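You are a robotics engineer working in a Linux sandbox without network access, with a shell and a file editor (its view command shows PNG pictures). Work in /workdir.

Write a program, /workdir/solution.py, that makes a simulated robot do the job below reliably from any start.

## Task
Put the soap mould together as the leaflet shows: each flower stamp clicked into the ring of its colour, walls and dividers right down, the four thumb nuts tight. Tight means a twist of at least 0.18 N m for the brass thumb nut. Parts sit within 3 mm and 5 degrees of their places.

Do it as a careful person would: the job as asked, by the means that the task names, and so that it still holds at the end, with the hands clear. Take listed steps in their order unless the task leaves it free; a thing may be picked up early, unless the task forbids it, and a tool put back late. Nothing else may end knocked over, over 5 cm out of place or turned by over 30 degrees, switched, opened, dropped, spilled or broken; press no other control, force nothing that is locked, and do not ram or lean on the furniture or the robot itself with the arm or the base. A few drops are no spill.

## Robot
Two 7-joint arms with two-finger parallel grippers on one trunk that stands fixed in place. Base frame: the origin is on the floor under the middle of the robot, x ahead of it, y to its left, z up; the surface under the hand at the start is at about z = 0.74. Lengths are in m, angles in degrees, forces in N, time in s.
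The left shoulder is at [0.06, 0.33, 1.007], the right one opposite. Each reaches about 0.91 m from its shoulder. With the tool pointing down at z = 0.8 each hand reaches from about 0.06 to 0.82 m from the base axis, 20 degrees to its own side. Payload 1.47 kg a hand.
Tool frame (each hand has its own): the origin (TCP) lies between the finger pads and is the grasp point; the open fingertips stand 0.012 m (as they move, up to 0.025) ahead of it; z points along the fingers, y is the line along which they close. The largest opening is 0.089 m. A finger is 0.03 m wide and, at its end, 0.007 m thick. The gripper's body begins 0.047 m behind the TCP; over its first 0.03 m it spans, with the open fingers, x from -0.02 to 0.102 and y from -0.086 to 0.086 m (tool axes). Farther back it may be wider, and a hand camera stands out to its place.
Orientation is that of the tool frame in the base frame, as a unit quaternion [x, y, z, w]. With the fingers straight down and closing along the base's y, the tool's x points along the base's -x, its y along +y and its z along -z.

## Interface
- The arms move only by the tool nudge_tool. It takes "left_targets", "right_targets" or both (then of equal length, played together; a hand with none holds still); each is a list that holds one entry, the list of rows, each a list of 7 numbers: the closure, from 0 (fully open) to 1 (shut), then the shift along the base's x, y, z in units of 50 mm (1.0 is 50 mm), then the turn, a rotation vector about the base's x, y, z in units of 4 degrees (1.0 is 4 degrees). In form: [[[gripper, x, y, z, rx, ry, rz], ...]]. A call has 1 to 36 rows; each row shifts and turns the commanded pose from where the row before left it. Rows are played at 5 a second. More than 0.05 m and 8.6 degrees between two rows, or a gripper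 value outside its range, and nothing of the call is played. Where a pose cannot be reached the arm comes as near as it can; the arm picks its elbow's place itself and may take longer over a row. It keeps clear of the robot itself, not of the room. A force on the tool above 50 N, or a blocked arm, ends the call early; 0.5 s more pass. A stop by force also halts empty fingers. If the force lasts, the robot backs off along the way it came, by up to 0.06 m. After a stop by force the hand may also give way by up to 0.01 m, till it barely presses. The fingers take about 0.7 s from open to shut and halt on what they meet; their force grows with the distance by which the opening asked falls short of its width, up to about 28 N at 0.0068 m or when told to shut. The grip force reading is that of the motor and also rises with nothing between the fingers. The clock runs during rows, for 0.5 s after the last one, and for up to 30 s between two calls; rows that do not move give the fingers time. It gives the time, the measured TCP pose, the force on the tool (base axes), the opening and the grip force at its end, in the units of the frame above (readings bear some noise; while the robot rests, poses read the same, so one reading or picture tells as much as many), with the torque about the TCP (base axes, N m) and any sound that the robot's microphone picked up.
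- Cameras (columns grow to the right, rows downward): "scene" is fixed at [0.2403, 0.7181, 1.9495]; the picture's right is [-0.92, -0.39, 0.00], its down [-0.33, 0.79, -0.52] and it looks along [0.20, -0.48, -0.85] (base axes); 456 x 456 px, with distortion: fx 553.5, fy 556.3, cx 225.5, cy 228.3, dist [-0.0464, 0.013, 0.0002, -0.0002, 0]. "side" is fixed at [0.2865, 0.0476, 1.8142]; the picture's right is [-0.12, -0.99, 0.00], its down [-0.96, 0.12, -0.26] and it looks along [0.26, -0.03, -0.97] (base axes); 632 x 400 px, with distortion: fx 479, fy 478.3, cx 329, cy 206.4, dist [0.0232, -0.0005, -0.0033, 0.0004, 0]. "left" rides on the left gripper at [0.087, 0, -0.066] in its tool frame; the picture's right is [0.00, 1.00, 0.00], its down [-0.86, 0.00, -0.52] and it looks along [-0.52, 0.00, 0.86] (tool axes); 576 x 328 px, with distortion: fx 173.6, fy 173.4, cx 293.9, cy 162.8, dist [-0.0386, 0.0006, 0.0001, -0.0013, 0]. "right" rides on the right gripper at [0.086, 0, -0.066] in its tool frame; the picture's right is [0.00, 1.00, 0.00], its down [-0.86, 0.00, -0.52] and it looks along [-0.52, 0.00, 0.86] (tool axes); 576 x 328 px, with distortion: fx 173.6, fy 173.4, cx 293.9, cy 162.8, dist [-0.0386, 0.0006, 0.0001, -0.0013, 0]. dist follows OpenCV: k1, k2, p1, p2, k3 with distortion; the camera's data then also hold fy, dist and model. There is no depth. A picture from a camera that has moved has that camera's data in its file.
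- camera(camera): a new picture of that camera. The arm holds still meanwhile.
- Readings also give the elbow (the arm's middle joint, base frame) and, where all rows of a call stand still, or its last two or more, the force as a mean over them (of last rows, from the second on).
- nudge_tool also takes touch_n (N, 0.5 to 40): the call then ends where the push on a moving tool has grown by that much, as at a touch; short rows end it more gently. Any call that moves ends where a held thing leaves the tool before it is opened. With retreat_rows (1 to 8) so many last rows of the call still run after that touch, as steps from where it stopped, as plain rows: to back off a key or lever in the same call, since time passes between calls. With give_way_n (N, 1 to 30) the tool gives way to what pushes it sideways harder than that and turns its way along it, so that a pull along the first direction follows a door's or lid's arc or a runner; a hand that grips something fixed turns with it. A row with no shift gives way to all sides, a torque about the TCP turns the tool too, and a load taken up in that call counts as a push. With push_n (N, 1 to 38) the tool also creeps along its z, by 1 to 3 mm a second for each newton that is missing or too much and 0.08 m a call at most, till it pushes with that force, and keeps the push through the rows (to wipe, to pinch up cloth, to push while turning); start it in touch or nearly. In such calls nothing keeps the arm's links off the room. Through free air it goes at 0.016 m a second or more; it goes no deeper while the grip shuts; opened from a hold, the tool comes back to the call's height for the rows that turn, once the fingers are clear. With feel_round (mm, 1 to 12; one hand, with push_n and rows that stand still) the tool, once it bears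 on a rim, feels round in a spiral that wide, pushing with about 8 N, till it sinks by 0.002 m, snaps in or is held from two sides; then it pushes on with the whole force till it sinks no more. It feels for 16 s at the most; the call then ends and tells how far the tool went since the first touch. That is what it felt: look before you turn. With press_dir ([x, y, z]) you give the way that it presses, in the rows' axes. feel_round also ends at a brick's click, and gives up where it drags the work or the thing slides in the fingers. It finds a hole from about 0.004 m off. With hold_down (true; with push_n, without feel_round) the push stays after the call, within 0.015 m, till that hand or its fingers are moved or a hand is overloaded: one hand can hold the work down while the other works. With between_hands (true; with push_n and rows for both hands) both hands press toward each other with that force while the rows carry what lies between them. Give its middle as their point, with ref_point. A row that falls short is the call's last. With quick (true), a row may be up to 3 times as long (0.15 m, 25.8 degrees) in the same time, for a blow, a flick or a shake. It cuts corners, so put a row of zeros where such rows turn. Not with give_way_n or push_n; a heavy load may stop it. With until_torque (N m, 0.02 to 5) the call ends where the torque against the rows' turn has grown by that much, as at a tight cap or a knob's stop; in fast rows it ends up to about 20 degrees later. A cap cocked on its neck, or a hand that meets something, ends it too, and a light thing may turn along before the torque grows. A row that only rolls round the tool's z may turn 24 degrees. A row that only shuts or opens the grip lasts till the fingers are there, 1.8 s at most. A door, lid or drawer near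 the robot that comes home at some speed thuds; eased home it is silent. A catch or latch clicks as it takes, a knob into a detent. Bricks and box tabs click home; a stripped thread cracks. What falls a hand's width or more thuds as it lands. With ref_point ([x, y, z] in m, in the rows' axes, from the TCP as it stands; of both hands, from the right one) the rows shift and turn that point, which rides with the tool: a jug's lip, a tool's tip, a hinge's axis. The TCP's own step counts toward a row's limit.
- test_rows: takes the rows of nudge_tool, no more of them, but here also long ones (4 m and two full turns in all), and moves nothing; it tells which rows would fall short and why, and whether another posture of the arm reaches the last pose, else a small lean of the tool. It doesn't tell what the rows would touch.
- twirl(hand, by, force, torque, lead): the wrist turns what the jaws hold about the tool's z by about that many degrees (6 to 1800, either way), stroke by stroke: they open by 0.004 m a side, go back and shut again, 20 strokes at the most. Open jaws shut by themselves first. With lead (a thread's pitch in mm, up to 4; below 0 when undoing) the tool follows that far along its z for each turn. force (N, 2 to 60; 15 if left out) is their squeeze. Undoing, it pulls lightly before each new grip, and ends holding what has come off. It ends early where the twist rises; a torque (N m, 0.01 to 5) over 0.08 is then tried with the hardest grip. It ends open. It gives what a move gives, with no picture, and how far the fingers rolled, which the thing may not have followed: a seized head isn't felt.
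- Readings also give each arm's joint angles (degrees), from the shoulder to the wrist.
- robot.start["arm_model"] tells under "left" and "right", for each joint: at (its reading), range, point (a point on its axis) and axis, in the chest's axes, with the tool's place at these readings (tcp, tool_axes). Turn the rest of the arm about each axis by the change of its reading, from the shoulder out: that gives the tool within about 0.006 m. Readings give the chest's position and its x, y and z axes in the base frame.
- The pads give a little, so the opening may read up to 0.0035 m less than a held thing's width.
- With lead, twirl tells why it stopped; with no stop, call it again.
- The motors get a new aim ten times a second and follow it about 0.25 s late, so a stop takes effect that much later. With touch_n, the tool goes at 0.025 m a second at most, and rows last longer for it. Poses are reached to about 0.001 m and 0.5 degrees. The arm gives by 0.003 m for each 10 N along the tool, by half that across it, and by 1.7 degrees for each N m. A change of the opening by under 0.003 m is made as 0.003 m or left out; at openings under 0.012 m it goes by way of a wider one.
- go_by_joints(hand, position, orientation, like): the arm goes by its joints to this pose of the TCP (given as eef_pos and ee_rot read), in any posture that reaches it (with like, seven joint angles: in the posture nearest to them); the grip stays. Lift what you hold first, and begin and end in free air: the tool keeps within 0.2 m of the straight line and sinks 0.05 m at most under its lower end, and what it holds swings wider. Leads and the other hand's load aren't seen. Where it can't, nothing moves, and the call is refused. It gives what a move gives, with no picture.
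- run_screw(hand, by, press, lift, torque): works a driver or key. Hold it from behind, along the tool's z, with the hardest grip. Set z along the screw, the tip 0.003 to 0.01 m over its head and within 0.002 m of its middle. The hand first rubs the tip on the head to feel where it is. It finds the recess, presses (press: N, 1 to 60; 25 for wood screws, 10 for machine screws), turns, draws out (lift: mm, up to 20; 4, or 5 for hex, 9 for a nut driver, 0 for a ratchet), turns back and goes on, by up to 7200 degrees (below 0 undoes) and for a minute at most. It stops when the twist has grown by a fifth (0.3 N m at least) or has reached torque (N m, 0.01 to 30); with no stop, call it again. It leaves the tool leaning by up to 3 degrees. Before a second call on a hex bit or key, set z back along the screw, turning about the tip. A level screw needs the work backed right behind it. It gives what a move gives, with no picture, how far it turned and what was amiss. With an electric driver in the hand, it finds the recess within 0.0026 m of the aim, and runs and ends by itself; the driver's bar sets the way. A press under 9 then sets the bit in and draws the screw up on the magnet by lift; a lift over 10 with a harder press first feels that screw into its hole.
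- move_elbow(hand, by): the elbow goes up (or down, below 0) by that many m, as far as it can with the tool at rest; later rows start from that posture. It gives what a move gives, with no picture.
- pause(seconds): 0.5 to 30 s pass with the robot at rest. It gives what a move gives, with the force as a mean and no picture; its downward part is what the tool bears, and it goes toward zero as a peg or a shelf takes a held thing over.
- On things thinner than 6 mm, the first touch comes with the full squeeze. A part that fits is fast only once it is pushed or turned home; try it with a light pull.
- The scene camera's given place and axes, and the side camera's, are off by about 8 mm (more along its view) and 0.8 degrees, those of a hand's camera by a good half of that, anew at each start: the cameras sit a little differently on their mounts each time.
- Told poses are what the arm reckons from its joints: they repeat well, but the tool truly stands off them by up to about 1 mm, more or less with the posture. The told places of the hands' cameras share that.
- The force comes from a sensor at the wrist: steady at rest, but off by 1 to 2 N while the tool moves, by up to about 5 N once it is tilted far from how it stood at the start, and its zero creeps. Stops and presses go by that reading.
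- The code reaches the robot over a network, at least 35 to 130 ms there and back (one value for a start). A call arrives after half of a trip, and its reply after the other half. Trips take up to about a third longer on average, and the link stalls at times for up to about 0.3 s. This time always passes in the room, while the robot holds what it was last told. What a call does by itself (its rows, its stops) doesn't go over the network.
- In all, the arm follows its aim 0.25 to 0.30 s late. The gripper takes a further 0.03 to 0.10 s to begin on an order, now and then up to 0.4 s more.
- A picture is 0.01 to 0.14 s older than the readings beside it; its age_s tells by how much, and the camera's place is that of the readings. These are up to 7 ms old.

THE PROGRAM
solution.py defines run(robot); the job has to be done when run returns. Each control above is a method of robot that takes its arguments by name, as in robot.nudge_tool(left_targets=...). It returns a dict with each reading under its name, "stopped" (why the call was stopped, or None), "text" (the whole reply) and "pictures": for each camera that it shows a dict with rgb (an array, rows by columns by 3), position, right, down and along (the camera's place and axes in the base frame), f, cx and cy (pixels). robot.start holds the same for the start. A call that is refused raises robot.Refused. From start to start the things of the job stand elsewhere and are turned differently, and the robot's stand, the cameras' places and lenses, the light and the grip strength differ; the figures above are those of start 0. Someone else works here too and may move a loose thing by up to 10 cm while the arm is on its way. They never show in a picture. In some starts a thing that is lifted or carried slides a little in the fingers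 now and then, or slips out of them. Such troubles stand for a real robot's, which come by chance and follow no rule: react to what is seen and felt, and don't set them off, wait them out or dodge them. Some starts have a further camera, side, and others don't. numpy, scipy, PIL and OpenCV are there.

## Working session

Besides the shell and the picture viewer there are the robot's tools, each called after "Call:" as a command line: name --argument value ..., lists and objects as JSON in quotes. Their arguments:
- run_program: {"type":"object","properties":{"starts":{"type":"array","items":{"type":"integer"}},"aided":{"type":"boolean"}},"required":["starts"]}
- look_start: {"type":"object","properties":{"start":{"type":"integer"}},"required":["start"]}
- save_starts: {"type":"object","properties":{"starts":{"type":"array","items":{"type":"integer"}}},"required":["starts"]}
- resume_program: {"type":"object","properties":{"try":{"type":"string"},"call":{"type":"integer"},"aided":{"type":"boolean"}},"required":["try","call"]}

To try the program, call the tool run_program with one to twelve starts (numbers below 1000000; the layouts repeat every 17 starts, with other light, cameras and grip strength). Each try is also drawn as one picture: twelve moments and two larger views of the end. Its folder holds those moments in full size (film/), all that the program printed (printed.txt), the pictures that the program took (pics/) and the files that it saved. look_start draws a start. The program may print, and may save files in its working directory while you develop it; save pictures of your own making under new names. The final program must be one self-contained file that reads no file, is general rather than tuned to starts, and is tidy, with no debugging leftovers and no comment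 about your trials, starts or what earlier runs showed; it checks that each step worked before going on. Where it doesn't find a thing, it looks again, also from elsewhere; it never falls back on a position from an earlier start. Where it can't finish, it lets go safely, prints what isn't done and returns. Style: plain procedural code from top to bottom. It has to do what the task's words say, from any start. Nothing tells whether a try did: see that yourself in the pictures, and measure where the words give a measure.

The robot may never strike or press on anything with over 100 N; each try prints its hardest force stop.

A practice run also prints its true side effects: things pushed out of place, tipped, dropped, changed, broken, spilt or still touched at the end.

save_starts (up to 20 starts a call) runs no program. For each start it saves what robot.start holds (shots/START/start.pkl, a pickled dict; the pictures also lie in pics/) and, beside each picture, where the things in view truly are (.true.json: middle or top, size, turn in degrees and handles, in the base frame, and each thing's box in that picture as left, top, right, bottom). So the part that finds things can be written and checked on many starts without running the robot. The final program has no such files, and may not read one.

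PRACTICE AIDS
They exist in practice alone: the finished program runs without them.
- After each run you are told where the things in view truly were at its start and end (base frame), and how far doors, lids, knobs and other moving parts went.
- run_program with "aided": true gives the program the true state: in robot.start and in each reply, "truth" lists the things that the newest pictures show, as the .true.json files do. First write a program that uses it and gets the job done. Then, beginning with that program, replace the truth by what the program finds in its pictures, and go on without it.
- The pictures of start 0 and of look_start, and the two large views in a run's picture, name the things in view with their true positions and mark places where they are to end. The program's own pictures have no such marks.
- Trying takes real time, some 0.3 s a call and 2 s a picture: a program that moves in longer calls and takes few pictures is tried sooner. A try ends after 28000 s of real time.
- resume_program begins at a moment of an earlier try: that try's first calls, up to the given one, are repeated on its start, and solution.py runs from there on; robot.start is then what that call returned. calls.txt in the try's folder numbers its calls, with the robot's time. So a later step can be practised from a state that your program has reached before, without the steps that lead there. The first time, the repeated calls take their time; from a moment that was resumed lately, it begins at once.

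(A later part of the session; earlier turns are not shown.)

```bash
cd /workdir && cat src/35_plan.py src/40_motion.py
```

```text
# ---------------------------------------------------------------- planning

def bearing(hand, T):
    """The direction from the shoulder to the wrist with the tool at T."""
    x, y, _ = apply(T, [0, 0, -0.247]) - SHOULDER[hand]
    return np.degrees(np.arctan2(y, x))


def stretch(hand, T):
    """How far from the shoulder the wrist's middle is with the tool at T."""
    out = apply(T, [0, 0, -0.247]) - SHOULDER[hand]
    along = out @ T[:3, 2]
    return np.hypot(along, norm(out - along * T[:3, 2]) - 0.076)


def drawn_in(hand, T):
    """T, shifted toward the shoulder as far as the arm's reach demands."""
    inward = (SHOULDER[hand] - T[:3, 3])[:2]
    while stretch(hand, T) > REACH:
        T = pose(*(0.002 * inward / norm(inward))) @ T
    return T


def strain(hand, T):
    """How awkward it is for this arm to work at T; infinite where it can't."""
    spare = abs(wrap(yaw_of(T) - bearing(hand, T)))
    if stretch(hand, T) > EASY_REACH or spare < 12 or T[1, 3] * SIDE[hand] < -0.2:
        return np.inf
    return max(0, 50 - spare) / 25 + max(0, stretch(hand, T) - 0.55) * 10


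def grips(part, any_grip):
    """Ways to take the part, as (cost, the tool's pose in its frame, opening); the best ones first.

    Without any_grip, only those with which it can be put in its place.
    """
    kind, thick = part["kind"], KINDS[part["kind"]]["thick"]
    x, y, z = KINDS[kind]["grip"]
    shifts = [0] if kind in ROUND + DIVIDERS else [0, -0.02, 0.02] + [-0.055, 0.055] * any_grip
    leans = [0] + [-10, 10, -20, 20, -30, 30, -40, 40] * any_grip
    rolls = [0] + [-2, 2, -4, 4, -6, 6] * (kind in DIVIDERS or any_grip and kind in ONE_WAY)
    found = []
    for yaw in range(0, 360, 15 if kind in ROUND else 180):
        for shift, lean, roll, margin in product(shifts, leans, rolls, (0.024, 0.012)):
            T = pose(y=y) @ pose(yaw=yaw) @ tool_pose(x + shift, 0, z, 0, lean) @ twist([0, 0, 0, np.radians(roll), 0, 0])
            lowest = min(apply(T, gripper_points(o))[:, 2].min() for o in (thick, thick + margin))
            cost = abs(shift) * 100 + abs(lean) / 5 + abs(roll) + (margin < 0.02)
            found.append((cost, raised(T, max(0, 0.0015 - lowest)), thick + margin))
    return sorted(found, key=lambda grip: grip[0])


def grasps(part, any_grip):
    """The ways in which an arm can take the part where it lies, as (cost, hand, grip, opening)."""
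    found = []
    for cost, grip, opening in grips(part, any_grip):
        T = part["pose"] @ grip
        strains = {hand: strain(hand, T) for hand in SIDE}
        if min(strains.values()) < np.inf and (len(found) < 40 or not any_grip):
            points = apply(T, gripper_points(opening))
            room = min(gap(points, others(part)), gap(points[-42:], [part]))
            if room > 0.0015:
                found += [(cost + s + max(0, 0.01 - room) * 400, hand, grip, opening) for hand, s in strains.items() if s < np.inf]
    return sorted(found, key=lambda grasp: grasp[0])


def plan_fitting(part, place, ways):
    """The best of these ways to take the part and put it in that place: (cost, hand, grip, opening, place)."""
    kind, plans = part["kind"], [(np.inf,)]
    turns = {"stamp": (0, 180), "nut": range(0, 360, 45)}.get(kind, (0, 180) if kind in DIVIDERS else (0,))
    for (cost, hand, grip, opening), turn in product(ways, turns):
        turned = place @ pose(yaw=turn - (yaw_of(grip) if kind in ROUND else 0))
        start, T = part["pose"] @ grip, state["board"]["pose"] @ turned @ (untilted(grip) if kind in DIVIDERS else grip)
        cost += strain(hand, raised(T, KINDS[kind]["entry"])) + 0.3 * (hand != state["busy"])
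        cost += abs(wrap(yaw_of(T) - yaw_of(start))) / 300 + 10 * norm((T - start)[:2, 3]) ** 2
        plans.append((cost, hand, grip, opening, turned))
    return min(plans, key=lambda plan: plan[0])


def plan_step(parts):
    """Shares the open places out among the parts; gives the best part that can be fitted now, with its plan."""
    places, plans = open_places(parts[0]["kind"]), {}
    for i, part in enumerate(parts):
        ways, own = grasps(part, False), open_places(part["kind"], part["colour"])
        for j, place in enumerate(places):
            plans[i, j] = plan_fitting(part, place, ways if any(np.allclose(place, p) for p in own) else [])
    costs = np.reshape([min(plan[0], 100) for plan in plans.values()], (len(parts), -1))
    i, j = min(zip(*linear_sum_assignment(costs)), key=lambda pair: costs[pair])
    return (parts[i], *plans[i, j][1:]) if costs[i, j] < 100 else None


def untilted(T):
    return tool_pose(*T[:3, 3], yaw_of(T))


def free_places(part, keep_off=()):
    """Poses on the table, the nearest first, where the part would have room round it."""
    cells = np.mgrid[0.3:0.7:0.02, -0.5:0.5:0.02].reshape(2, -1).T
    for x, y in cells[np.argsort(norm(cells - part["pose"][:2, 3], axis=1))]:
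        for turn in (0,) if part["kind"] in ROUND else (0, -30, 30, -60, 60, 90):
            T = pose(x, y, TABLE, yaw_of(part["pose"]) + turn)
            points = outline(dict(part, pose=T))
            if (all(on_table(points + d) for d in ((-0.015, 0, 0), (0, 0.015, 0), (0, -0.015, 0), (0.015, 0, 0)))
                    and gap(points, others(part, T) + list(keep_off)) > 0.028):
                yield T


def plan_shift(part, places=None, keep_off=()):
    """A way to put the part down on a free spot, from which it can be fitted if places are given.

    It is (hand, grip, opening, spot), or None.
    """
    ways, here = grasps(part, True), part["pose"]
    for spot in free_places(part, keep_off):
        usable = [way for way in ways if strain(way[1], spot @ way[2]) < 1.5]
        if usable:
            part["pose"] = spot
            after = grasps(part, False) if places else []
            good = not places or any(plan_fitting(part, place, after)[0] < np.inf for place in places)
            part["pose"] = here
            if good:
                return (*usable[0][1:], spot)


def places_of(kind):
    """Where parts of this kind belong, in the board's frame."""
    both_ends = {"side wall": pose(y=-STUD_Y), "end wall": pose(0.087, yaw=90),
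                 "cross divider": pose(0.0275, yaw=90), "bar": pose(STUD_X, 0, WALL, 90)}
    if kind in both_ends:
        return [both_ends[kind], pose(yaw=180) @ both_ends[kind]]
    return {"stamp": [pose(x, y) for x, y in RINGS], "long divider": [pose()],
            "nut": [pose(x, y, WALL + BAR) for x, y in STUDS]}[kind]


def plan_board():
    """Where the board should stand for every place on it to be in reach, and the parts in its way there."""
    board, options = state["board"], []
    loose = [b for b in state["bodies"] if b is not board and "place" not in b]
    points = [apply(inv(board["pose"]), outline(b))[:, :2] for b in loose]
    kinds = {b["kind"] for b in loose} - {"rack"}
    nearer = {kind: "left" if np.mean([b["pose"][1, 3] for b in loose if b["kind"] == kind]) > 0 else "right" for kind in kinds}
    for dx, dy in np.mgrid[-20:1, -16:17].reshape(2, -1).T / 100:
        T, cost = pose(dx, dy) @ board["pose"], 5 * np.hypot(dx, dy) + bool(dx or dy)
        for kind in kinds:
            x, y, z = KINDS[kind]["grip"]
            for place in places_of(kind):
                G = T @ place @ tool_pose(0, y, z + KINDS[kind]["entry"], 0)
                able = [hand for hand in SIDE if stretch(hand, G) < EASY_REACH - abs(x) - (0.012 if dx or dy else 0.004)]
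                cost += np.inf if len(able) < 1 + (kind in DIVIDERS) else \
                    (nearer[kind] not in able) * {"nut": 0.3, "stamp": 0.5, "side wall": 5}.get(kind, 1.5)
        if cost < np.inf and (not (dx or dy) or on_table(apply(T, [(x, y, 0) for x in (-0.095, 0.095) for y in (-0.07, 0.07)]))):
            way = np.linspace(0.1, 1, 10)[:, None, None] * (inv(board["pose"]) @ T)[:2, 3]
            room = [(np.abs(p - way) - (0.13, 0.105)).max(2).min() for p in points]
            now = [(np.abs(p) - (0.13, 0.105)).max(1).min() for p in points]
            met = [b for b, r, n in zip(loose, room, now) if r < min(0.012, n - 0.002)]
            if not any(b["kind"] in DIVIDERS + ("rack",) for b in met):
                options.append((cost + sum(1 if b["kind"] in ROUND else 2 for b in met), T, met))
    if not options:
        raise Trouble("there is no spot for the board that brings all its places into reach")
    return min(options, key=lambda option: option[0])[1:]


# ---------------------------------------------------------------- moving the arms

def call(name, **arguments):
    try:
        reply = getattr(state["robot"], name)(**arguments)
    except state["robot"].Refused as refusal:
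        raise Trouble(f"{name} was refused: {refusal}")
    if "left_eef_pos" in reply:
        state["reading"] = reply
    state["snapped"] |= "snap" in str(reply.get("heard"))
    return reply


def read(hand, name):
    return np.array(state["reading"][f"{hand}_{name}"], float)


def tool(hand):
    T = np.eye(4)
    T[:3, :3] = Rotation.from_quat(read(hand, "ee_rot")).as_matrix()
    T[:3, 3] = read(hand, "eef_pos")
    return T


def look(hand):
    return make_shot(hand, call("camera", camera=hand)["pictures"][hand])


def route(start, goal, step, turn=None):
    """Poses from start to goal, with a rest there."""
    turn = wrap(yaw_of(goal) - yaw_of(start)) if turn is None else turn
    shift = (goal - start)[:3, 3]
    first, last = (untwist(inv(untilted(T)) @ T) for T in (start, goal))
    count = int(max(1, np.ceil(norm(shift) / step), np.ceil(np.hypot(turn, np.degrees(norm(last - first))) / 8)))
    return [tool_pose(*(start[:3, 3] + k * shift), yaw_of(start) + k * turn) @ twist(first + k * (last - first))
            for k in np.arange(1, count + 1) / count] + [goal]


def winding(hand, goal):
    """How far the tool turns to goal, the way round that keeps the wrist's last joint off its ends."""
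    start = state["aim"][hand]
    now = bearing(hand, start) + 180 + SIDE[hand] * read(hand, "joint angles")[6]
    return bearing(hand, goal) + (yaw_of(goal) - bearing(hand, goal)) % 360 - now - wrap(yaw_of(start) - now)


def play(hand, poses, **options):
    """Sends the tool through these poses; tells why it stopped short, if it did."""
    for i in range(0, len(poses), 36):
        rows = []
        for T in poses[i:i + 36]:
            aim = state["aim"][hand]
            turn = Rotation.from_matrix(T[:3, :3] @ aim[:3, :3].T).as_rotvec(degrees=True)
            rows.append([float(v) for v in (state["closure"][hand], *(T - aim)[:3, 3] / 0.05, *turn / 4)])
            state["aim"][hand] = T
        reply = call("nudge_tool", **{f"{hand}_targets": [rows]}, **options)
        if reply["stopped"] or "out of reach" in reply["text"]:
            state["aim"][hand] = tool(hand)
            return reply["stopped"] or "out of reach"


def move(hand, poses, **options):
    """A run through free air, as far out as the arm reaches."""
    poses = [drawn_in(hand, T) for T in poses]
    for _ in range(2):
        stopped = play(hand, poses, **options)
        state["aim"][hand] = tool(hand)
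        miss = norm((tool(hand) - poses[-1])[:3, 3])
        if stopped or miss > 0.025:
            raise Trouble(f"the {hand} arm did not get to its place ({stopped})")
        if miss < 0.0015:
            break
        poses = route(tool(hand), poses[-1], 0.01)


def rise(hand, by):
    move(hand, route(state["aim"][hand], raised(state["aim"][hand], by), 0.015))


def travel(hand, goal, part=None, via=None):
    """Goes to goal over all that is on the table, with the part if given.

    It turns on its way between the two points via; if there are none, short of the leaflet.
    """
    start, above = state["aim"][hand], []
    for T in (start, goal):
        points = [apply(T, gripper_points(0))] + ([outline(dict(part, pose=T @ part["held"]))] if part else [])
        above.append(raised(T, max(0, CLEAR_Z - np.vstack(points)[:, 2].min())))
    a, d = above
    via = [(min(T[0, 3], TURN_X), T[1, 3]) for T in above] if via is None else via
    b, c = (pose(x - T[0, 3], y - T[1, 3]) @ T for T, (x, y) in zip(above, via))
    step = 0.03 if part else 0.04
    move(hand, route(start, a, 0.02) + route(a, b, step)[:-1] + route(b, c, step, winding(hand, goal))[:-1]
         + route(c, d, step) + route(d, goal, 0.02))


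def set_posture(hand, goal):
    """Goes to goal by the joints, with the elbow up."""
    wound = (yaw_of(goal) - bearing(hand, goal)) % 360
    like = [-SIDE[hand] * bearing(hand, goal), 0, 0, 110, 0, 70, SIDE[hand] * (wound - 180)]
    call("go_by_joints", hand=hand, position=goal[:3, 3].tolist(), like=[float(q) for q in like],
         orientation=Rotation.from_matrix(goal[:3, :3]).as_quat().tolist())
    state["aim"][hand] = tool(hand)


def rest_pose(hand):
    return tool_pose(0.42, 0.42 * SIDE[hand], 1.04, 270 * SIDE[hand])


def park(hand):
    if norm((tool(hand) - rest_pose(hand))[:3, 3]) > 0.03:
        travel(hand, rest_pose(hand))


def use(hand):
    """Takes the other arm out of the way."""
    park(OTHER[hand])
    state["busy"] = hand


def settle(hand, goal):
    """Corrects the aim till the tool reads goal; a small hop gets each correction past the arm's dead band."""
    for _ in range(4):
        miss = untwist(inv(tool(hand)) @ goal)
        if norm(miss[:2]) < 0.0003 and abs(miss[2]) < 0.0007 and np.degrees(norm(miss[3:])) < 0.2:
            break
        aim = state["aim"][hand] @ twist(miss)
        stopped = play(hand, route(state["aim"][hand], raised(aim, 0.003), 0.01)[:-1] + [aim] * 2)
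        if stopped:
            raise Trouble(f"the {hand} arm did not get to its place ({stopped})")


def set_opening(hand, width):
    state["closure"][hand] = float(np.clip(1 - width / WIDEST, 0, 1))
    play(hand, [state["aim"][hand]] * 2)


def bear_down(hand, force, floor):
    """Sinks in small steps, giving way sideways, till the tool bears with this force, is at floor or hears a snap."""
    zero, state["snapped"] = read(hand, "wrist_force"), False
    inward = (SHOULDER[hand] - tool(hand)[:3, 3])[:2]
    for _ in range(80):
        push = read(hand, "wrist_force") - zero
        if push[2] > force or tool(hand)[2, 3] < floor or state["snapped"]:
            break
        step = np.clip((force - push[2]) * 0.0004, 0.0012, 0.004)
        aside = 0.0003 * push[:2] * (norm(push[:2]) > 1.2)
        if push[2] > 3:  # under a load the arm would wander outward
            aside += 0.35 * step * inward / norm(inward)
        if play(hand, [pose(*aside, -step) @ state["aim"][hand]]):
            break
    play(hand, route(state["aim"][hand], tool(hand), 0.01))
    state["aim"][hand] = tool(hand)
```

```bash
cd /workdir && cat src/50_job.py
```

```text
# ---------------------------------------------------------------- looking round

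def look_from(hand, views):
    """Pictures from these views: (x, y, z, yaw), the yaw as for the left hand."""
    use(hand)
    shots = []
    for x, y, z, yaw in views:
        travel(hand, drawn_in(hand, tool_pose(x, y, z, yaw * SIDE[hand])))
        shots.append(look(hand))
    return shots


def look_over_table(hand):
    """Pictures of this hand's half of the table; each time from slightly different places."""
    dx, dy = 0.03 * np.sin(np.array([2.0, 1.1]) * state["troubles"])
    return look_from(hand, [(x + dx, (y + dy) * SIDE[hand], z, yaw) for x, y, z, yaw in TABLE_VIEWS])


def look_round_board(hand):
    x, y = state["board"]["pose"][:2, 3]
    return look_from(hand, [(x, y, z, yaw) for z, yaw in BOARD_VIEWS])


def look_round(T):
    """Near pictures of the place T from six sides."""
    hand, shots = "left" if T[1, 3] > 0 else "right", []
    use(hand)
    set_opening(hand, WIDEST)
    for turn in range(30, 360, 60):
        yaw = bearing(hand, tool_pose(*T[:3, 3], 0)) - SIDE[hand] * turn
        x, y, _ = apply(pose(*T[:3, 3], yaw), (-0.07, 0, 0))
        travel(hand, drawn_in(hand, tool_pose(np.clip(x, 0.32, 0.68), y, 0.9, yaw)))
        shots.append(look(hand))
    return shots


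def look_from_flank(hand, T):
    """A picture by the other hand of the side of a long part at T."""
    helper, side = OTHER[hand], -SIDE[hand]
    x, y = (0, 0.17) if abs(T[0, 0]) > 0.7 else (-0.2, 0.09)
    goal = drawn_in(helper, tool_pose(T[0, 3] + x, T[1, 3] + side * y, 0.94, 270 * side, 25))
    if norm((tool(helper) - goal)[:3, 3]) > 0.02:
        set_opening(helper, WIDEST)
        travel(helper, goal)
    return look(helper)


def find_board(shots):
    """Finds the board for the first time and learns the cameras' colours and mounts; gives the near pictures."""
    for hand in SIDE:
        learn_table_tint(hand, [s for s in shots if s["hand"] == hand])
    for _, x, y, yaw in candidates(shots, "board", "brown", 2):
        state["board"], near, shares = {"kind": "board", "pose": pose(x, y, TABLE + BOARD, yaw)}, [], []
        for hand in (state["busy"], OTHER[state["busy"]]):
            near += look_round_board(hand)
            shares.append(calibrate(hand, [s for s in shots + near if s["hand"] == hand]))
        if min(shares) > 0.65:
            state["bodies"] = [state["board"]]
            state["rings"] = ring_colours(near)
            return near
    raise Trouble("the board is not to be seen")


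def measure_mould(shots, groups=()):
    """Fits the board with what is on it, and any further groups; tells how well the pictures agree with it.

    A second hand's camera is placed by what it sees of the mould, for the arms don't reckon quite alike.
    """
    board, helpers = state["board"], [s["hand"] for s in shots if s["hand"] != state["busy"]][:len(shots) == 2]
    mounts = dict(state["mount"])
    set_mould(pose(*board["pose"][:2, 3], TABLE + BOARD, yaw_of(board["pose"])))
    fit(shots, [(mould(), board["pose"], (3, 3, 0.5, 0.01, 0.01, 1))] + list(groups), (6, 3, 2, 2), helpers)
    for shot in shots:
        shot["told"] = eye(shot) @ inv(mounts[shot["hand"]])
    state["mount"] = mounts
    shares, counts = np.array([agreement(shots, body) for body in mould()]).T
    return shares @ counts / max(counts.sum(), 40)


def find_board_again(shots):
    """Finds the board, which may have been moved."""
    before, results = state["board"]["pose"], []
    starts = [pose(x, y, TABLE + BOARD, yaw_of(before) + wrap(2 * (yaw - yaw_of(before))) / 2)
              for _, x, y, yaw in candidates(shots, "board", "brown", 2)]
    for start in [before] + starts:
        set_mould(start)
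        fit(shots, [(mould(), start, (10, 10, 0.01, 0.01, 0.01, 3))], (10, 7))
        results.append((measure_mould(shots), state["board"]["pose"]))
    share, best = max(results, key=lambda result: result[0])
    set_mould(best if share > 0.6 else before)
    if share <= 0.6:
        raise Trouble("the board is not to be seen")


def survey():
    """Finds the board and all the loose parts anew."""
    first = state["busy"] or "left"
    shots = look_over_table(first) + look_over_table(OTHER[first])
    if state["bodies"]:
        find_board_again(shots)
    else:
        shots += find_board(shots)
    state["bodies"] = mould() + [b for b in state["bodies"] if b["kind"] == "rack"]
    for kind, colour, count in KIT:
        find(shots, kind, colour, count - sum(b.get("colour") == colour for b in mould()))
    sort_dividers(shots)
    map_table(shots)


# ---------------------------------------------------------------- handling parts

def holds(hand, part):
    thick = KINDS[part["kind"]]["thick"]
    return max(thick - 0.006, 0.0012) < read(hand, "opening") < thick + 0.004


def take(hand, part, grip, opening):
    """Closes the fingers on the part, having seen on the way and at the last moment that it is there.

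    It gives False, with the hand over the part, if that lies the other way round than was thought.
    """
    use(hand)
    set_opening(hand, opening)
    travel(hand, raised(part["pose"] @ grip, HOVER))
    yaw, shots = yaw_of(part["pose"]), []
    for last in (False, True):
        shots.append(look(hand))
        if min(measure(shots, part, (6, 3, 2, 2)), agreement(shots[-1:], part)[0]) < 0.55:
            raise Trouble(f"the {part['kind']} is not where it was")
        if abs(wrap(yaw_of(part["pose"]) - yaw)) > 90:
            return False
        if not last or norm((part["pose"] @ grip - tool(hand))[:3, 3]) > 0.0015:
            move(hand, route(state["aim"][hand], part["pose"] @ grip, 0.005), touch_n=6)
    set_opening(hand, 0)
    if not holds(hand, part):
        raise Trouble(f"the fingers missed the {part['kind']}")
    part["held"] = inv(untilted(grip) if part["kind"] in DIVIDERS else grip)
    return True


def let_go(hand):
    set_opening(hand, read(hand, "opening") + 0.012)


def put_down(hand, part, spot):
    goal = spot @ inv(part["held"])
    travel(hand, raised(goal, 0.015), part)
    bear_down(hand, 4, goal[2, 3] - 0.01)
    let_go(hand)
    part["pose"] = pose((tool(hand) - goal)[0, 3], (tool(hand) - goal)[1, 3]) @ spot
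    rise(hand, HOVER)


def shift_part(part, hand, grip, opening, spot):
    if take(hand, part, grip, opening):
        put_down(hand, part, spot)
        if measure([look(hand)], part, (6, 3, 2, 2)) < 0.55:
            raise Trouble(f"the {part['kind']} is not where it was put")


def stud_grip(hand):
    """Where this hand takes the nearer stud on its side of the board."""
    studs = apply(state["board"]["pose"], [(x, y, KINDS["board"]["grip"][2]) for x, y in STUDS])
    near = studs[np.argsort(studs[:, 0])[:2]]
    return tool_pose(*near[np.argmax(near[:, 1] * SIDE[hand])], 270 * SIDE[hand])


def shift_board(goal):
    """Slides the board toward goal by two of its studs; a short way only, if just one is in reach."""
    board = state["board"]
    hands = [hand for hand in SIDE if strain(hand, stud_grip(hand)) < np.inf]
    if not hands:
        raise Trouble("the board is out of reach")
    use(hands[0])
    for hand in hands:
        set_opening(hand, 0.035)
        travel(hand, raised(stud_grip(hand), HOVER))
        if measure_mould([look(hand)]) < 0.55:
            raise Trouble("the board is not where it was")
        move(hand, route(state["aim"][hand], stud_grip(hand), 0.005), touch_n=6)
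    for hand in hands:
        set_opening(hand, 0)
        if not holds(hand, board):
            raise Trouble("the fingers missed the board's stud")
    shift, start = (goal - board["pose"])[:2, 3], tool(hands[0])
    shift *= 1 if len(hands) == 2 else min(1, 0.04 / norm(shift))
    rows = [[1.0, *(float(v) for v in shift / 34 / 0.05), 0, 0, 0, 0]] * 34 + [[1.0] + [0] * 6] * 2
    stopped = call("nudge_tool", touch_n=25, **{f"{hand}_targets": [rows] for hand in hands})["stopped"]
    set_mould(pose(*(tool(hands[0]) - start)[:2, 3]) @ board["pose"])
    for hand in hands:
        state["aim"][hand] = tool(hand)
        let_go(hand)
        rise(hand, HOVER)
    if measure_mould([look(hand) for hand in hands]) < 0.55 or stopped:
        raise Trouble("the board did not follow the hands")


def measure_load(hand, part, flank):
    """Measures the held part and the mould together; with flank, the other hand looks too."""
    part["pose"] = tool(hand) @ part["held"]
    shots = ([look_from_flank(hand, part["pose"])] if flank else []) + [look(hand)]
    spread = (2, 2, 2, 0.3, 0.3, 0.01) if part["kind"] in ROUND else (2, 0.5, 2, 0.2, 1.5, 0.5)
    share = measure_mould(shots, [([part], tool(hand), spread)])
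    if not holds(hand, part) or agreement(shots, part)[0] < 0.5:
        raise Trouble(f"the {part['kind']} has slipped in the fingers")
    part["held"] = inv(tool(hand)) @ part["pose"]
    if share < 0.4:
        raise Trouble("the board is not where it was")


def line_up(hand, part, over, flank):
    """Brings the held part, which is near it, to the pose over in the board's frame."""
    for _ in range(3):
        measure_load(hand, part, flank)
        goal = state["board"]["pose"] @ over @ inv(part["held"])
        miss = untwist(inv(goal) @ tool(hand))
        settle(hand, goal)
        if norm(miss[:2]) < 0.003 and np.degrees(norm(miss[3:])) < 2:
            return


def way_round(hand, place):
    """Two points by which a nut gets to its stud without passing over the mould's cavities."""
    board = state["board"]["pose"]
    x, y, _ = apply(inv(board), tool(hand)[:3, 3])
    first, second = apply(board, [(x, np.copysign(max(abs(y), 0.135), y), 0), (place[0, 3], np.copysign(0.135, y), 0)])
    return [(min(first[0], TURN_X), first[1]), second[:2]]


def insert(hand, part, place):
    """Lowers the held part into its place; where it bears on something, it tries again a little aside."""
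    kind, entry = part["kind"], KINDS[part["kind"]]["entry"]
    travel(hand, state["board"]["pose"] @ place @ pose(z=entry + 0.012) @ inv(part["held"]), part,
           way_round(hand, place) if kind == "nut" else None)
    for tries, (x, y) in enumerate(((0, 0), (0, 0), (0.0015, 0), (-0.0015, 0), (0, 0.0015), (0, -0.0015))):
        line_up(hand, part, place @ pose(x, y, entry + 0.006), kind in DIVIDERS or tries and kind in ONE_WAY)
        home = (state["board"]["pose"] @ place @ inv(part["held"]))[2, 3] + entry * (kind == "nut")
        bear_down(hand, 3 if kind == "nut" else 10, home - 0.005)
        if kind not in ROUND and 0.002 < tool(hand)[2, 3] - home < entry - 0.008:
            bear_down(hand, 20, home - 0.005)
        if not holds(hand, part):
            raise Trouble(f"the {kind} has slipped out of the fingers")
        if tool(hand)[2, 3] - home < 0.004:
            return
        rise(hand, home + entry + 0.01 - tool(hand)[2, 3])
    raise Trouble(f"the {kind} does not go into its place")


def click_in(hand, place):
    """Presses the stamp at this place home with the shut fingers."""
    top = (state["board"]["pose"] @ place)[2, 3] + STAMP + fingertip(0)
    rise(hand, top + 0.014 - tool(hand)[2, 3])
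    set_opening(hand, 0)
    for _ in range(2):
        bear_down(hand, 43, top - 0.004)
        if state["snapped"]:
            return
    raise Trouble("the stamp did not click")


def tighten(hand):
    for _ in range(6):
        reply = call("twirl", hand=hand, by=1800, force=15, torque=0.25, lead=1.25)
        state["aim"][hand], state["closure"][hand] = tool(hand), float(1 - read(hand, "opening") / WIDEST)
        if reply["stopped"]:
            break
    if "torque asked" not in str(reply["stopped"]):
        raise Trouble(f"the nut did not come tight ({reply['stopped']})")


def check_seat(hand, part, place):
    """Looks whether the part sits in its place; from then on it counts as part of the mould."""
    part["pose"] = state["board"]["pose"] @ place
    shots = [look(hand)] + ([look_from_flank(hand, part["pose"])] if part["kind"] in DIVIDERS else [])
    spread = (1.5, 1.5, 2, 0.1, 0.1, 0.01) if part["kind"] in ROUND else (1.5, 1.5, 2, 0.1, 1, 0.7)
    measure_mould(shots, [([part], part["pose"], spread)])
    off = untwist(inv(state["board"]["pose"] @ place) @ part["pose"])
    if agreement(shots, part)[0] < 0.5 or np.abs(off[:3]).max() > 0.003 or np.degrees(norm(off[3:])) > 3:
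        raise Trouble(f"the {part['kind']} does not sit right")
    part["place"], part["pose"] = place, state["board"]["pose"] @ place @ pose(*off[:2], 0, np.degrees(off[5]))


def fit_part(part, hand, grip, opening, place):
    if not take(hand, part, grip, opening):
        return
    origin = part["pose"]
    try:
        insert(hand, part, place)
    except Trouble:
        if holds(hand, part):
            put_down(hand, part, origin)
        raise
    if part["kind"] == "nut":
        tighten(hand)
    else:
        let_go(hand)
    if part["kind"] == "stamp" and not state["snapped"]:
        click_in(hand, place)
    rise(hand, 0.05)
    check_seat(hand, part, place)


# ---------------------------------------------------------------- the job

def open_places(kind, colour=None):
    """The places for this kind that are still empty; for a stamp, the rings of its colour."""
    taken = [b["place"][:3, 3] for b in mould() if b["kind"] == kind]
    return [place for i, place in enumerate(places_of(kind))
            if all(norm(place[:3, 3] - p) > 0.01 for p in taken)
            and (kind != "stamp" or colour in (None, state["rings"][i]))]


def bring_board():
    """Brings the board to where both arms can work on it, clearing its way first."""
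    goal, met = plan_board()
    for part in met:
        way = [dict(state["board"], pose=state["board"]["pose"] + k * (goal - state["board"]["pose"])) for k in (0.5, 1)]
        plan = plan_shift(part, keep_off=way)
        if plan is None:
            raise Trouble(f"a {part['kind']} is in the board's way")
        shift_part(part, *plan)
    if not np.allclose(goal, state["board"]["pose"], atol=0.005):
        shift_board(goal)


def advance(kind):
    """Fits a part of this kind, or shifts one to where it can be taken for that."""
    parts = sorted((p for p in loose() if p["kind"] == kind), key=lambda p: p["pose"][0, 3])
    if not parts:
        raise Trouble(f"no {kind} is to be seen")
    plan = plan_step(parts)
    if plan:
        return fit_part(*plan)
    for part in parts:
        plan = plan_shift(part, open_places(kind, part["colour"]))
        if plan:
            return shift_part(part, *plan)
    raise Trouble(f"no {kind} can be taken")


def withdraw():
    """Lets go and lifts the hands clear."""
    for hand in SIDE:
        state["aim"][hand] = tool(hand)
        if state["closure"][hand] == 1:
            let_go(hand)
        if tool(hand)[2, 3] < CLEAR_Z + 0.02:
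            rise(hand, CLEAR_Z + 0.03 - tool(hand)[2, 3])


def assemble():
    for hand in SIDE:
        set_posture(hand, rest_pose(hand))
    while True:
        try:
            withdraw()
            survey()
            if len(mould()) == 1:
                bring_board()
            for kind in STEPS:
                for _ in range(16):
                    if open_places(kind):
                        advance(kind)
                if open_places(kind):
                    raise Trouble(f"the work on the {kind}s does not get on")
            return
        except Trouble as trouble:
            state["troubles"] += 1
            gather(trouble)
            if state["troubles"] > 5:
                raise
            print(f"Looking again: {trouble}.")


def run(robot):
    state.update({"robot": robot, "reading": robot.start, "shapes": make_shapes(), "bodies": [], "table tint": {},
                  "mount": {hand: np.eye(4) for hand in SIDE}, "closure": {hand: 0.0 for hand in SIDE},
                  "busy": None, "snapped": False, "troubles": 0})
    state["aim"] = {hand: tool(hand) for hand in SIDE}
    try:
        assemble()
        print("The mould is assembled.")
    except Trouble as trouble:
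        left = [f"{len(open_places(kind))} x {kind}" for kind in STEPS if open_places(kind)] if state["bodies"] else STEPS
        print(f"Not finished: {trouble}. Still to be fitted: {', '.join(left)}.")
    try:
        withdraw()
        for hand in SIDE:
            park(hand)
    except Trouble as trouble:
        print(f"The hands are not back at rest: {trouble}.")
```

```bash
cd /workdir && cat dev/log.py dev/gather.py dev/resume.py dev/x_drop.py dev/lib.py dev/ed.py dev/build.sh dev/kin.py dev/crop.py; ls runs | tail -30
```

```text
# ================= dev logging
import pickle, time, traceback
np.set_printoptions(precision=1,suppress=True,linewidth=250)
N=[0]; SKIP_TWIRL=False
def mm(T): return untwist(T)*([1000]*3+[57.296]*3)
def P(T): return '(%.1f %.1f %.1f y%.1f)'%(*(T[:3,3]*1000),yaw_of(T))
def note(*a): print('#%d t%.0f'%(N[0],state['reading']['t']),*a,flush=True,file=open('log.txt','a'))
def extra(r):
    return ' / '.join(l for l in r['text'].split('\n') if not l.startswith(('left_','right_','t:','chest','pictures','left joints','right joints'))).replace('; the commanded pose now lies on the row\'s line, as far along as the tool got','')[:400]
def hook(name):
    def deco(f):
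        old=globals()[name]; globals()[name]=lambda *a,**k: f(old,*a,**k)
    return deco
TRACE=[]
@hook('call')
def _(old,name,**k):
    N[0]+=1; r=old(name,**k); e=extra(r) if name!='camera' else ''
    h=state['busy'] or 'left'
    if e: note('   !',name,P(tool(h)),'o%.1f'%(read(h,'opening')*1000),e)
    TRACE.append((tool(h)[2,3]*1000,*read(h,'wrist_force')))
    return r
SH=[]
@hook('agreement')
def _(old,shots,b):
    r=old(shots,b); SH.append((b['kind'],r)); return r
@hook('measure')
def _(old,shots,b,reaches=(5,3,2)):
    T=b['pose']; SH.clear(); r=old(shots,b,reaches)
    if len(reaches)==4: note('   measure',b['kind'],mm(inv(T)@b['pose'])[[0,1,2,5]],*['%.2f/%d'%x for _,x in SH])
    return r
@hook('measure_mould')
def _(old,shots,groups=()):
    T=state['board']['pose']; Ts=[g[0][0]['pose'] for g in groups]; r=old(shots,groups)
    note('   mould',mm(inv(T)@state['board']['pose'])[[0,1,2,5]],'%.2f'%r,*['| %s %s %.2f/%d'%(g[0][0]['kind'],mm(inv(t)@g[0][0]['pose']),*agreement(shots,g[0][0])) for g,t in zip(groups,Ts)])
    return r
@hook('calibrate')
def _(old,h,shots):
    r=old(h,shots); note('calibrate',h,'%.2f'%r,mm(state['mount'][h]),P(state['board']['pose'])); return r
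@hook('survey')
def _(old):
    t=time.process_time(); old(); note('survey cpu%.0f'%(time.process_time()-t),state['rings'][::2],*['%s %.0f,%.0f,%.0f;'%(b['kind'],*b['pose'][:2,3]*1000,yaw_of(b['pose'])) for b in state['bodies']])
@hook('bear_down')
def _(old,h,force,floor):
    TRACE.clear(); z=read(h,'wrist_force'); old(h,force,floor); T=np.array(TRACE); T[:,1:]-=z
    note('   bear',force,'floor%.1f'%(floor*1000),'end',P(tool(h)),'side%.1f'%norm(T[:,1:3],axis=1).max(),'n%d'%len(T),' '.join('%.1f:%.0f'%(a,d) for a,b,c,d in T[-9:]))
def saver():
    pickle.dump({k:v for k,v in state.items() if k not in('robot','reading','shapes')},open('state%d.pkl'%N[0],'wb'))
@hook('fit_part')
def _(old,part,h,grip,o,place):
    note('== FIT',part['kind'],part['colour'],h,P(part['pose']),'->',P(state['board']['pose']@place),'grip',P(grip),'o%.0f'%(o*1000)); saver(); return old(part,h,grip,o,place)
@hook('shift_part')
def _(old,part,h,grip,o,spot):
    note('== SHIFT',part['kind'],h,P(part['pose']),'->',P(spot),'grip',P(grip),'tilt%.0f'%np.degrees(np.arccos(-grip[2,2]))); saver(); return old(part,h,grip,o,spot)
@hook('shift_board')
def _(old,goal):
    note('== BOARD',P(state['board']['pose']),'->',P(goal)); saver(); old(goal); note('   board at',P(state['board']['pose']))
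@hook('holds')
def _(old,h,part):
    r=old(h,part)
    if not r: note('   NOT HELD o%.1f'%(read(h,'opening')*1000))
    return r
@hook('tighten')
def _(old,h):
    return old(h)
_init=Trouble.__init__
def _t(self,*a): _init(self,*a); note('TROUBLE',*a,[f.name for f in traceback.extract_stack()[4:-1] if f.name not in('_','<lambda>')][-5:]); saver()
Trouble.__init__=_t
PICS={}
@hook('make_shot')
def _(old,h,p):
    PICS[N[0]]=(h,dict(p,rgb=cv2.imencode('.png',np.asarray(p['rgb']))[1]),float(read(h,'opening')),tool(h))
    for k in sorted(PICS)[:-30]: del PICS[k]
    return old(h,p)
def keep(tag,count,**more):
    pickle.dump(dict(pics=[PICS[k] for k in sorted(PICS)[-count:]],state={k:v for k,v in state.items() if k not in('robot','shapes','reading')},
                     reading={k:v for k,v in state['reading'].items() if k!='pictures'},**more),open('%s%d.pkl'%(tag,N[0]),'wb'))


def gather(trouble):
    part=state.get('part'); h=state['busy']
    if part is None or 'place' in part: return
    T=tool(h)@part['held'] if 'held' in part else part['pose']
    note('GATHER',part['kind'],P(T),trouble); state['last']=T; saver()
    try:
        withdraw(); look_round(T); note('gathered')
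    except Trouble: pass
    state['part']=None
@hook('take')
def _(old,h,part,*a):
    state['part']=part; part.pop('held',None); return old(h,part,*a)
@hook('put_down')
def _(old,h,part,*a):
    old(h,part,*a); part.pop('held',None)


# ================= dev resume
def resume_state(robot,run,n):
    state.update(pickle.load(open('/workdir/runs/%s/state%d.pkl'%(run,n),'rb')))
    state.update(robot=robot,reading=robot.start,shapes=make_shapes(),troubles=0); N[0]=n
    state['aim']={h:tool(h) for h in SIDE}
def go_on():
    try:
        for kind in STEPS:
            for _ in range(16):
                if open_places(kind): advance(kind)
        print('done')
    except Trouble as t: print('trouble',t)


def rolled(T,r): return T@twist([0,0,0,np.radians(r),0,0])
def report(tag,h,goal):
    note(tag,h,'miss',mm(inv(goal)@tool(h)),'joints',read(h,'joint angles'),'elbow',read(h,'elbow')*100)
def poses_test():
    for x,y in ((.5,0),(.52,.22),(.52,-.22)):
      for dx in (.09,.06,-.06):
        try:
            G={h:rolled(tool_pose(x+dx/2*SIDE[h],y+.018*SIDE[h],.92,180),-45*SIDE[h]) for h in SIDE}
            travel('right',G['right']); report('V %s %s %s'%(x,y,dx),'right',G['right'])
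            back=G['left']@pose(z=-.07); travel('left',back); move('left',route(back,G['left'],.005),touch_n=6); report('   ','left',G['left'])
            if y==0: call('camera',camera='scene')
            move('left',route(tool('left'),back,.01))
        except Trouble: pass
      for h in SIDE:
        try: park(h)
        except Trouble: set_posture(h,rest_pose(h))
    for x,y in ((.45,-.3),(.55,-.3),(.68,-.3),(.55,0)):
      for d,lean in ((180,-65),(140,-65),(90,-65),(180,35),(90,35),(30,35)):
        try:
            T=tool_pose(x,y,.9,0); G=tool_pose(x,y,.88,bearing('right',T)+d,lean)
            travel('right',drawn_in('right',untilted(G))); travel('right',G); report('L %s %s %s %s s%.3f'%(x,y,d,lean,stretch('right',G)),'right',G); travel('right',drawn_in('right',untilted(G)))
        except Trouble: set_posture('right',rest_pose('right'))
def drop(part,where,lean,roll,height,rng):
    ways=grasps(part,False)
    if not ways: return
    _,h,grip,o=ways[0]; origin=part['pose']
    if where=='table':
        spots=[s for s,_ in zip(free_places(part),range(40)) if strain(h,s@grip)<1.5 and s[0,3]>state['board']['pose'][0,3]-.15]
        spot=spots[rng.integers(len(spots))] if spots else origin
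    elif where=='board': spot=pose(*(state['board']['pose'][:2,3]+rng.uniform(-.07,.07,2)),TABLE,yaw_of(origin)+rng.uniform(-40,40))
    elif where=='edge':
        b=state['board']['pose'][:2,3]; spot=pose(b[0]-.04,b[1]+np.sign(origin[1,3]-b[1])*rng.uniform(.105,.145),TABLE,yaw_of(origin)+rng.uniform(-40,40))
    else: spot=pose(*rng.uniform(-.02,.02,2))@origin@pose(yaw=rng.uniform(-25,25))
    note('== DROP',part['kind'],where,lean,roll)
    if not take(h,part,grip,o): return
    G=at_height(spot@grip,.84+grip[2,3]); G=drawn_in(h,rolled(tool_pose(*G[:3,3],yaw_of(G) if not lean else bearing(h,G)+180,lean),roll))
    try:
        travel(h,raised(G,height-.1),part)
    except Trouble: pass
    T=tool(h)@part['held']; set_opening(h,.07); rise(h,.03)
    state['bodies']=[b for b in state['bodies'] if b is not part]
    look_round(T); keep('drop',6,part=dict(part,pose=T),where=where)
def run(robot):
    state.update({"robot": robot, "reading": robot.start, "shapes": make_shapes(), "bodies": [], "table tint": {},
                  "mount": {hand: np.eye(4) for hand in SIDE}, "closure": {hand: 0.0 for hand in SIDE},
                  "busy": None, "snapped": False, "troubles": 0})
    state["aim"] = {hand: tool(hand) for hand in SIDE}
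    for h in SIDE: set_posture(h,rest_pose(h))
    survey(); keep('survey',18)
    b=state['board']['pose']; rng=np.random.default_rng(int(b[0,3]*1e4))
    if norm(b[:2,3]-(.649,.034))<.008: return poses_test()
    plans={'stamp':[('board',0,0,.1),('table',-70,0,.09),('edge',0,0,.1),('table',-60,0,.06),('board',-20,0,.1),('table',-75,0,.06)],
           'nut':[('table',-70,0,.07),('table',-50,0,.09),('board',-30,0,.1),('table',-75,0,.1)],
           'long divider':[('here',0,0,.1)],'cross divider':[('table',0,0,.1),('here',0,0,.1)],
           'end wall':[('table',0,30,.1),('here',0,10,.1)],'side wall':[('table',0,35,.1),('edge',0,0,.1)],'bar':[('edge',0,0,.1),('here',0,30,.1)]}
    for kind,ps in plans.items():
        for part,p in zip([q for q in loose() if q['kind']==kind],ps):
            try: drop(part,*p,rng)
            except Trouble:
                try: withdraw()
                except Trouble: pass
import glob,pickle,time,sys
src=''.join(open(f).read() for f in sorted(glob.glob('/workdir/src/*.py')))
exec(compile(src,'all_src','exec'))
from kin import truth
np.set_printoptions(precision=2,suppress=True,linewidth=170)
def reset():
    state.update(shapes=make_shapes(),bodies=[],mount={h:np.eye(4) for h in SIDE}); state['table tint']={}
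def mm(T): return untwist(T)*([1000]*3+[57.296]*3)
def draw(s,bodies,sc=3,flip=True):
    im=cv2.resize(s['image'][:,:,::-1].clip(0,255).astype(np.uint8),None,fx=sc,fy=sc,interpolation=cv2.INTER_CUBIC)
    for b in bodies:
        E,uv,n=visible_edges(s,b)
        if not len(uv): continue
        off,g=seek_edges(s,E,uv,n,2)
        for p,o,gg in zip(uv,off,g):
            cv2.circle(im,tuple(np.rint(((p+.5)*sc-.5)*16).astype(int)),14,(255,0,0) if gg<=5 else (0,255,0) if abs(o)<.8 else (0,0,255),-1,cv2.LINE_AA,4)
    return im[::-1,::-1].copy() if flip else im
def tposes(T):
    out=[]
    for t in T:
        x,y,z=t['centre']; a=t['yaw']; n=t['name']
        k='board' if 'board' in n else 'side wall' if 'side' in n else 'end wall' if 'end' in n else 'bar' if 'bar' in n else 'long divider' if 'long div' in n else 'cross divider' if 'cross' in n else 'stamp'
        P=pose(x,y,.76 if k=='board' else t['foot_top_z'][0],a)
        if k=='bar': P=P@pose(yaw=90)
        out.append((k,n,P))
    return out
from cam import load
def survey_shots(s):
    f=glob.glob(f'/workdir/runs/008_start{s}/survey.pkl')
    if f: return [make_shot(h,p) for h,p in pickle.load(open(f[0],'rb'))[0]]
    fs=[f for f in sorted(glob.glob(f'/workdir/runs/017_start{s}/pics/*.png')) if '/000_' not in f][:10]
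    return [make_shot('left' if 'left' in f else 'right',load(f)) for f in fs]
STARTS=list(range(17,28))+[30,31,32,33]
def calibrated(s):
    reset(); shots=survey_shots(s)
    for h in SIDE: learn_table_tint(h,[q for q in shots if q['hand']==h])
    c=candidates(shots,'board','brown',1); b=dict(kind='board',pose=pose(c[0][1],c[0][2],.76,c[0][3])); state['bodies']=[b]; state['board']=b
    fit(shots,[([b],(20,20,.01,.01,.01,5))],(10,10,7,5,3,2,2),['left','right'])
    return shots
def runpics(run):
    d=glob.glob(f'/workdir/runs/{run}')[0]
    calls=[l.split() for l in open(d+'/calls.txt')]
    cams=[int(c[0]) for c in calls if c[3]=='camera']
    fs=sorted([f for f in glob.glob(d+'/pics/*.png') if '/000_' not in f],key=lambda f:int(f.split('/')[-1].split('_')[0]))
    return dict(zip(cams,fs))
def runshot(run,n):
    f=runpics(run)[n]; return make_shot('left' if 'left' in f.split('/')[-1] else 'right',load(f))
def runstate(run,n):
    state.clear(); state.update(pickle.load(open(glob.glob(f'/workdir/runs/{run}')[0]+f'/state{n}.pkl','rb'))); state['shapes']=make_shapes()
def masked(s,bodies,sc=2):
    im=draw(s,bodies,sc,False); m=cv2.resize((~s['clear']).astype(np.uint8),None,fx=sc,fy=sc,interpolation=0)>0; im[m]=im[m]*.7+np.array([60,0,60]); return im[::-1,::-1].copy()
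import re
def sub(f,a,b,n=1):
    f='/workdir/'+f; s=open(f).read(); assert a in s,(f,a); open(f,'w').write(s.replace(a,b,n))
def func(name,new):
    import glob
    for f in sorted(glob.glob('/workdir/src/*.py')):
        s=open(f).read(); m=re.search(r'^def %s\(.*?(?=^def |^# -----|\Z)'%name,s,re.S|re.M)
        if m:
            tail='\n\n\n' if m.end()<len(s) or not f.endswith('job.py') else '\n'
            open(f,'w').write(s[:m.start()]+(new.strip('\n')+tail if new else '')+s[m.end():]); return
    raise KeyError(name)
def show(*names):
    import glob
    s=''.join(open(f).read() for f in sorted(glob.glob('/workdir/src/*.py')))
    for name in names: print(re.search(r'^def %s\(.*?(?=^def |^# -----|\Z)'%name,s,re.S|re.M).group(0).rstrip()+'\n')
if __name__=='__main__':
    import sys; show(*sys.argv[1:])
#!/bin/sh
cd /workdir; cat src/*.py "$@" > solution.py; python3 -m py_compile solution.py
import numpy as np, pickle, json, glob
from scipy.spatial.transform import Rotation as Rot
def rod(a,t):
    K=np.array([[0,-a[2],a[1]],[a[2],0,-a[0]],[-a[1],a[0],0]])
    return np.eye(3)+np.sin(t)*K+(1-np.cos(t))*K@K
def fk(m,q,chest):
    R=np.eye(3); t=np.zeros(3); P=[];A=[]
    for i in range(7):
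        a=np.array(m['axis'][i]);a/=np.linalg.norm(a); p=np.array(m['point'][i])
        P.append(R@p+t+chest);A.append(R@a)
        r=rod(a,np.radians(q[i]-m['at'][i]))
        t=t+R@(p-r@p); R=R@r
    return R@np.array(m['tcp'])+t+chest, R@np.array(m['tool_axes']).T, np.array(P),np.array(A)
def truth(s):
    T={}
    for f in glob.glob(f'/workdir/shots/{s}/pics/*.true.json'):
        for t in json.load(open(f))['things']:
            T[(t['name'],tuple(t['centre']))]=t
    return [T[k] for k in sorted(T)]
import sys,glob,cv2,numpy as np
from cam import *
def pics(run):
    d=glob.glob(f'/workdir/runs/{run}')[0]
    return sorted([f for f in glob.glob(d+'/pics/*.png') if 'left' in f or 'right' in f],key=lambda f:int(f.split('/')[-1].split('_')[0]))
def crop(f,X,r=40,size=320):
    p=load(f); u,v=proj(p,[X])[0]; im=cv2.copyMakeBorder(p['rgb'][:,:,::-1],300,300,300,300,0); u=int(np.clip(u,0,576))+300; v=int(np.clip(v,0,328))+300
    im=cv2.resize(im[v-r:v+r,u-r:u+r][::-1,::-1],(size,size),interpolation=cv2.INTER_CUBIC).copy(); cv2.putText(im,f.split('/')[-1][:-4],(3,14),0,.5,(0,0,255),1); return im
def sheet(ims,cols=4):
    while len(ims)%cols: ims.append(ims[0]*0)
    cv2.imwrite('/workdir/dev/v.png',np.vstack([np.hstack(ims[i:i+cols]) for i in range(0,len(ims),cols)]))
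016_start11
017_start26
017_start27
017_start30
017_start31
017_start32
017_start33
018_start34
018_start36
018_start39
018_start50
019_start34
020_start100
020_start101
020_start102
020_start103
020_start104
020_start105
020_start106
020_start107
020_start108
020_start109
020_start110
020_start111
021_start119
021_start120
021_start121
021_start123
021_start130
021_start131
```

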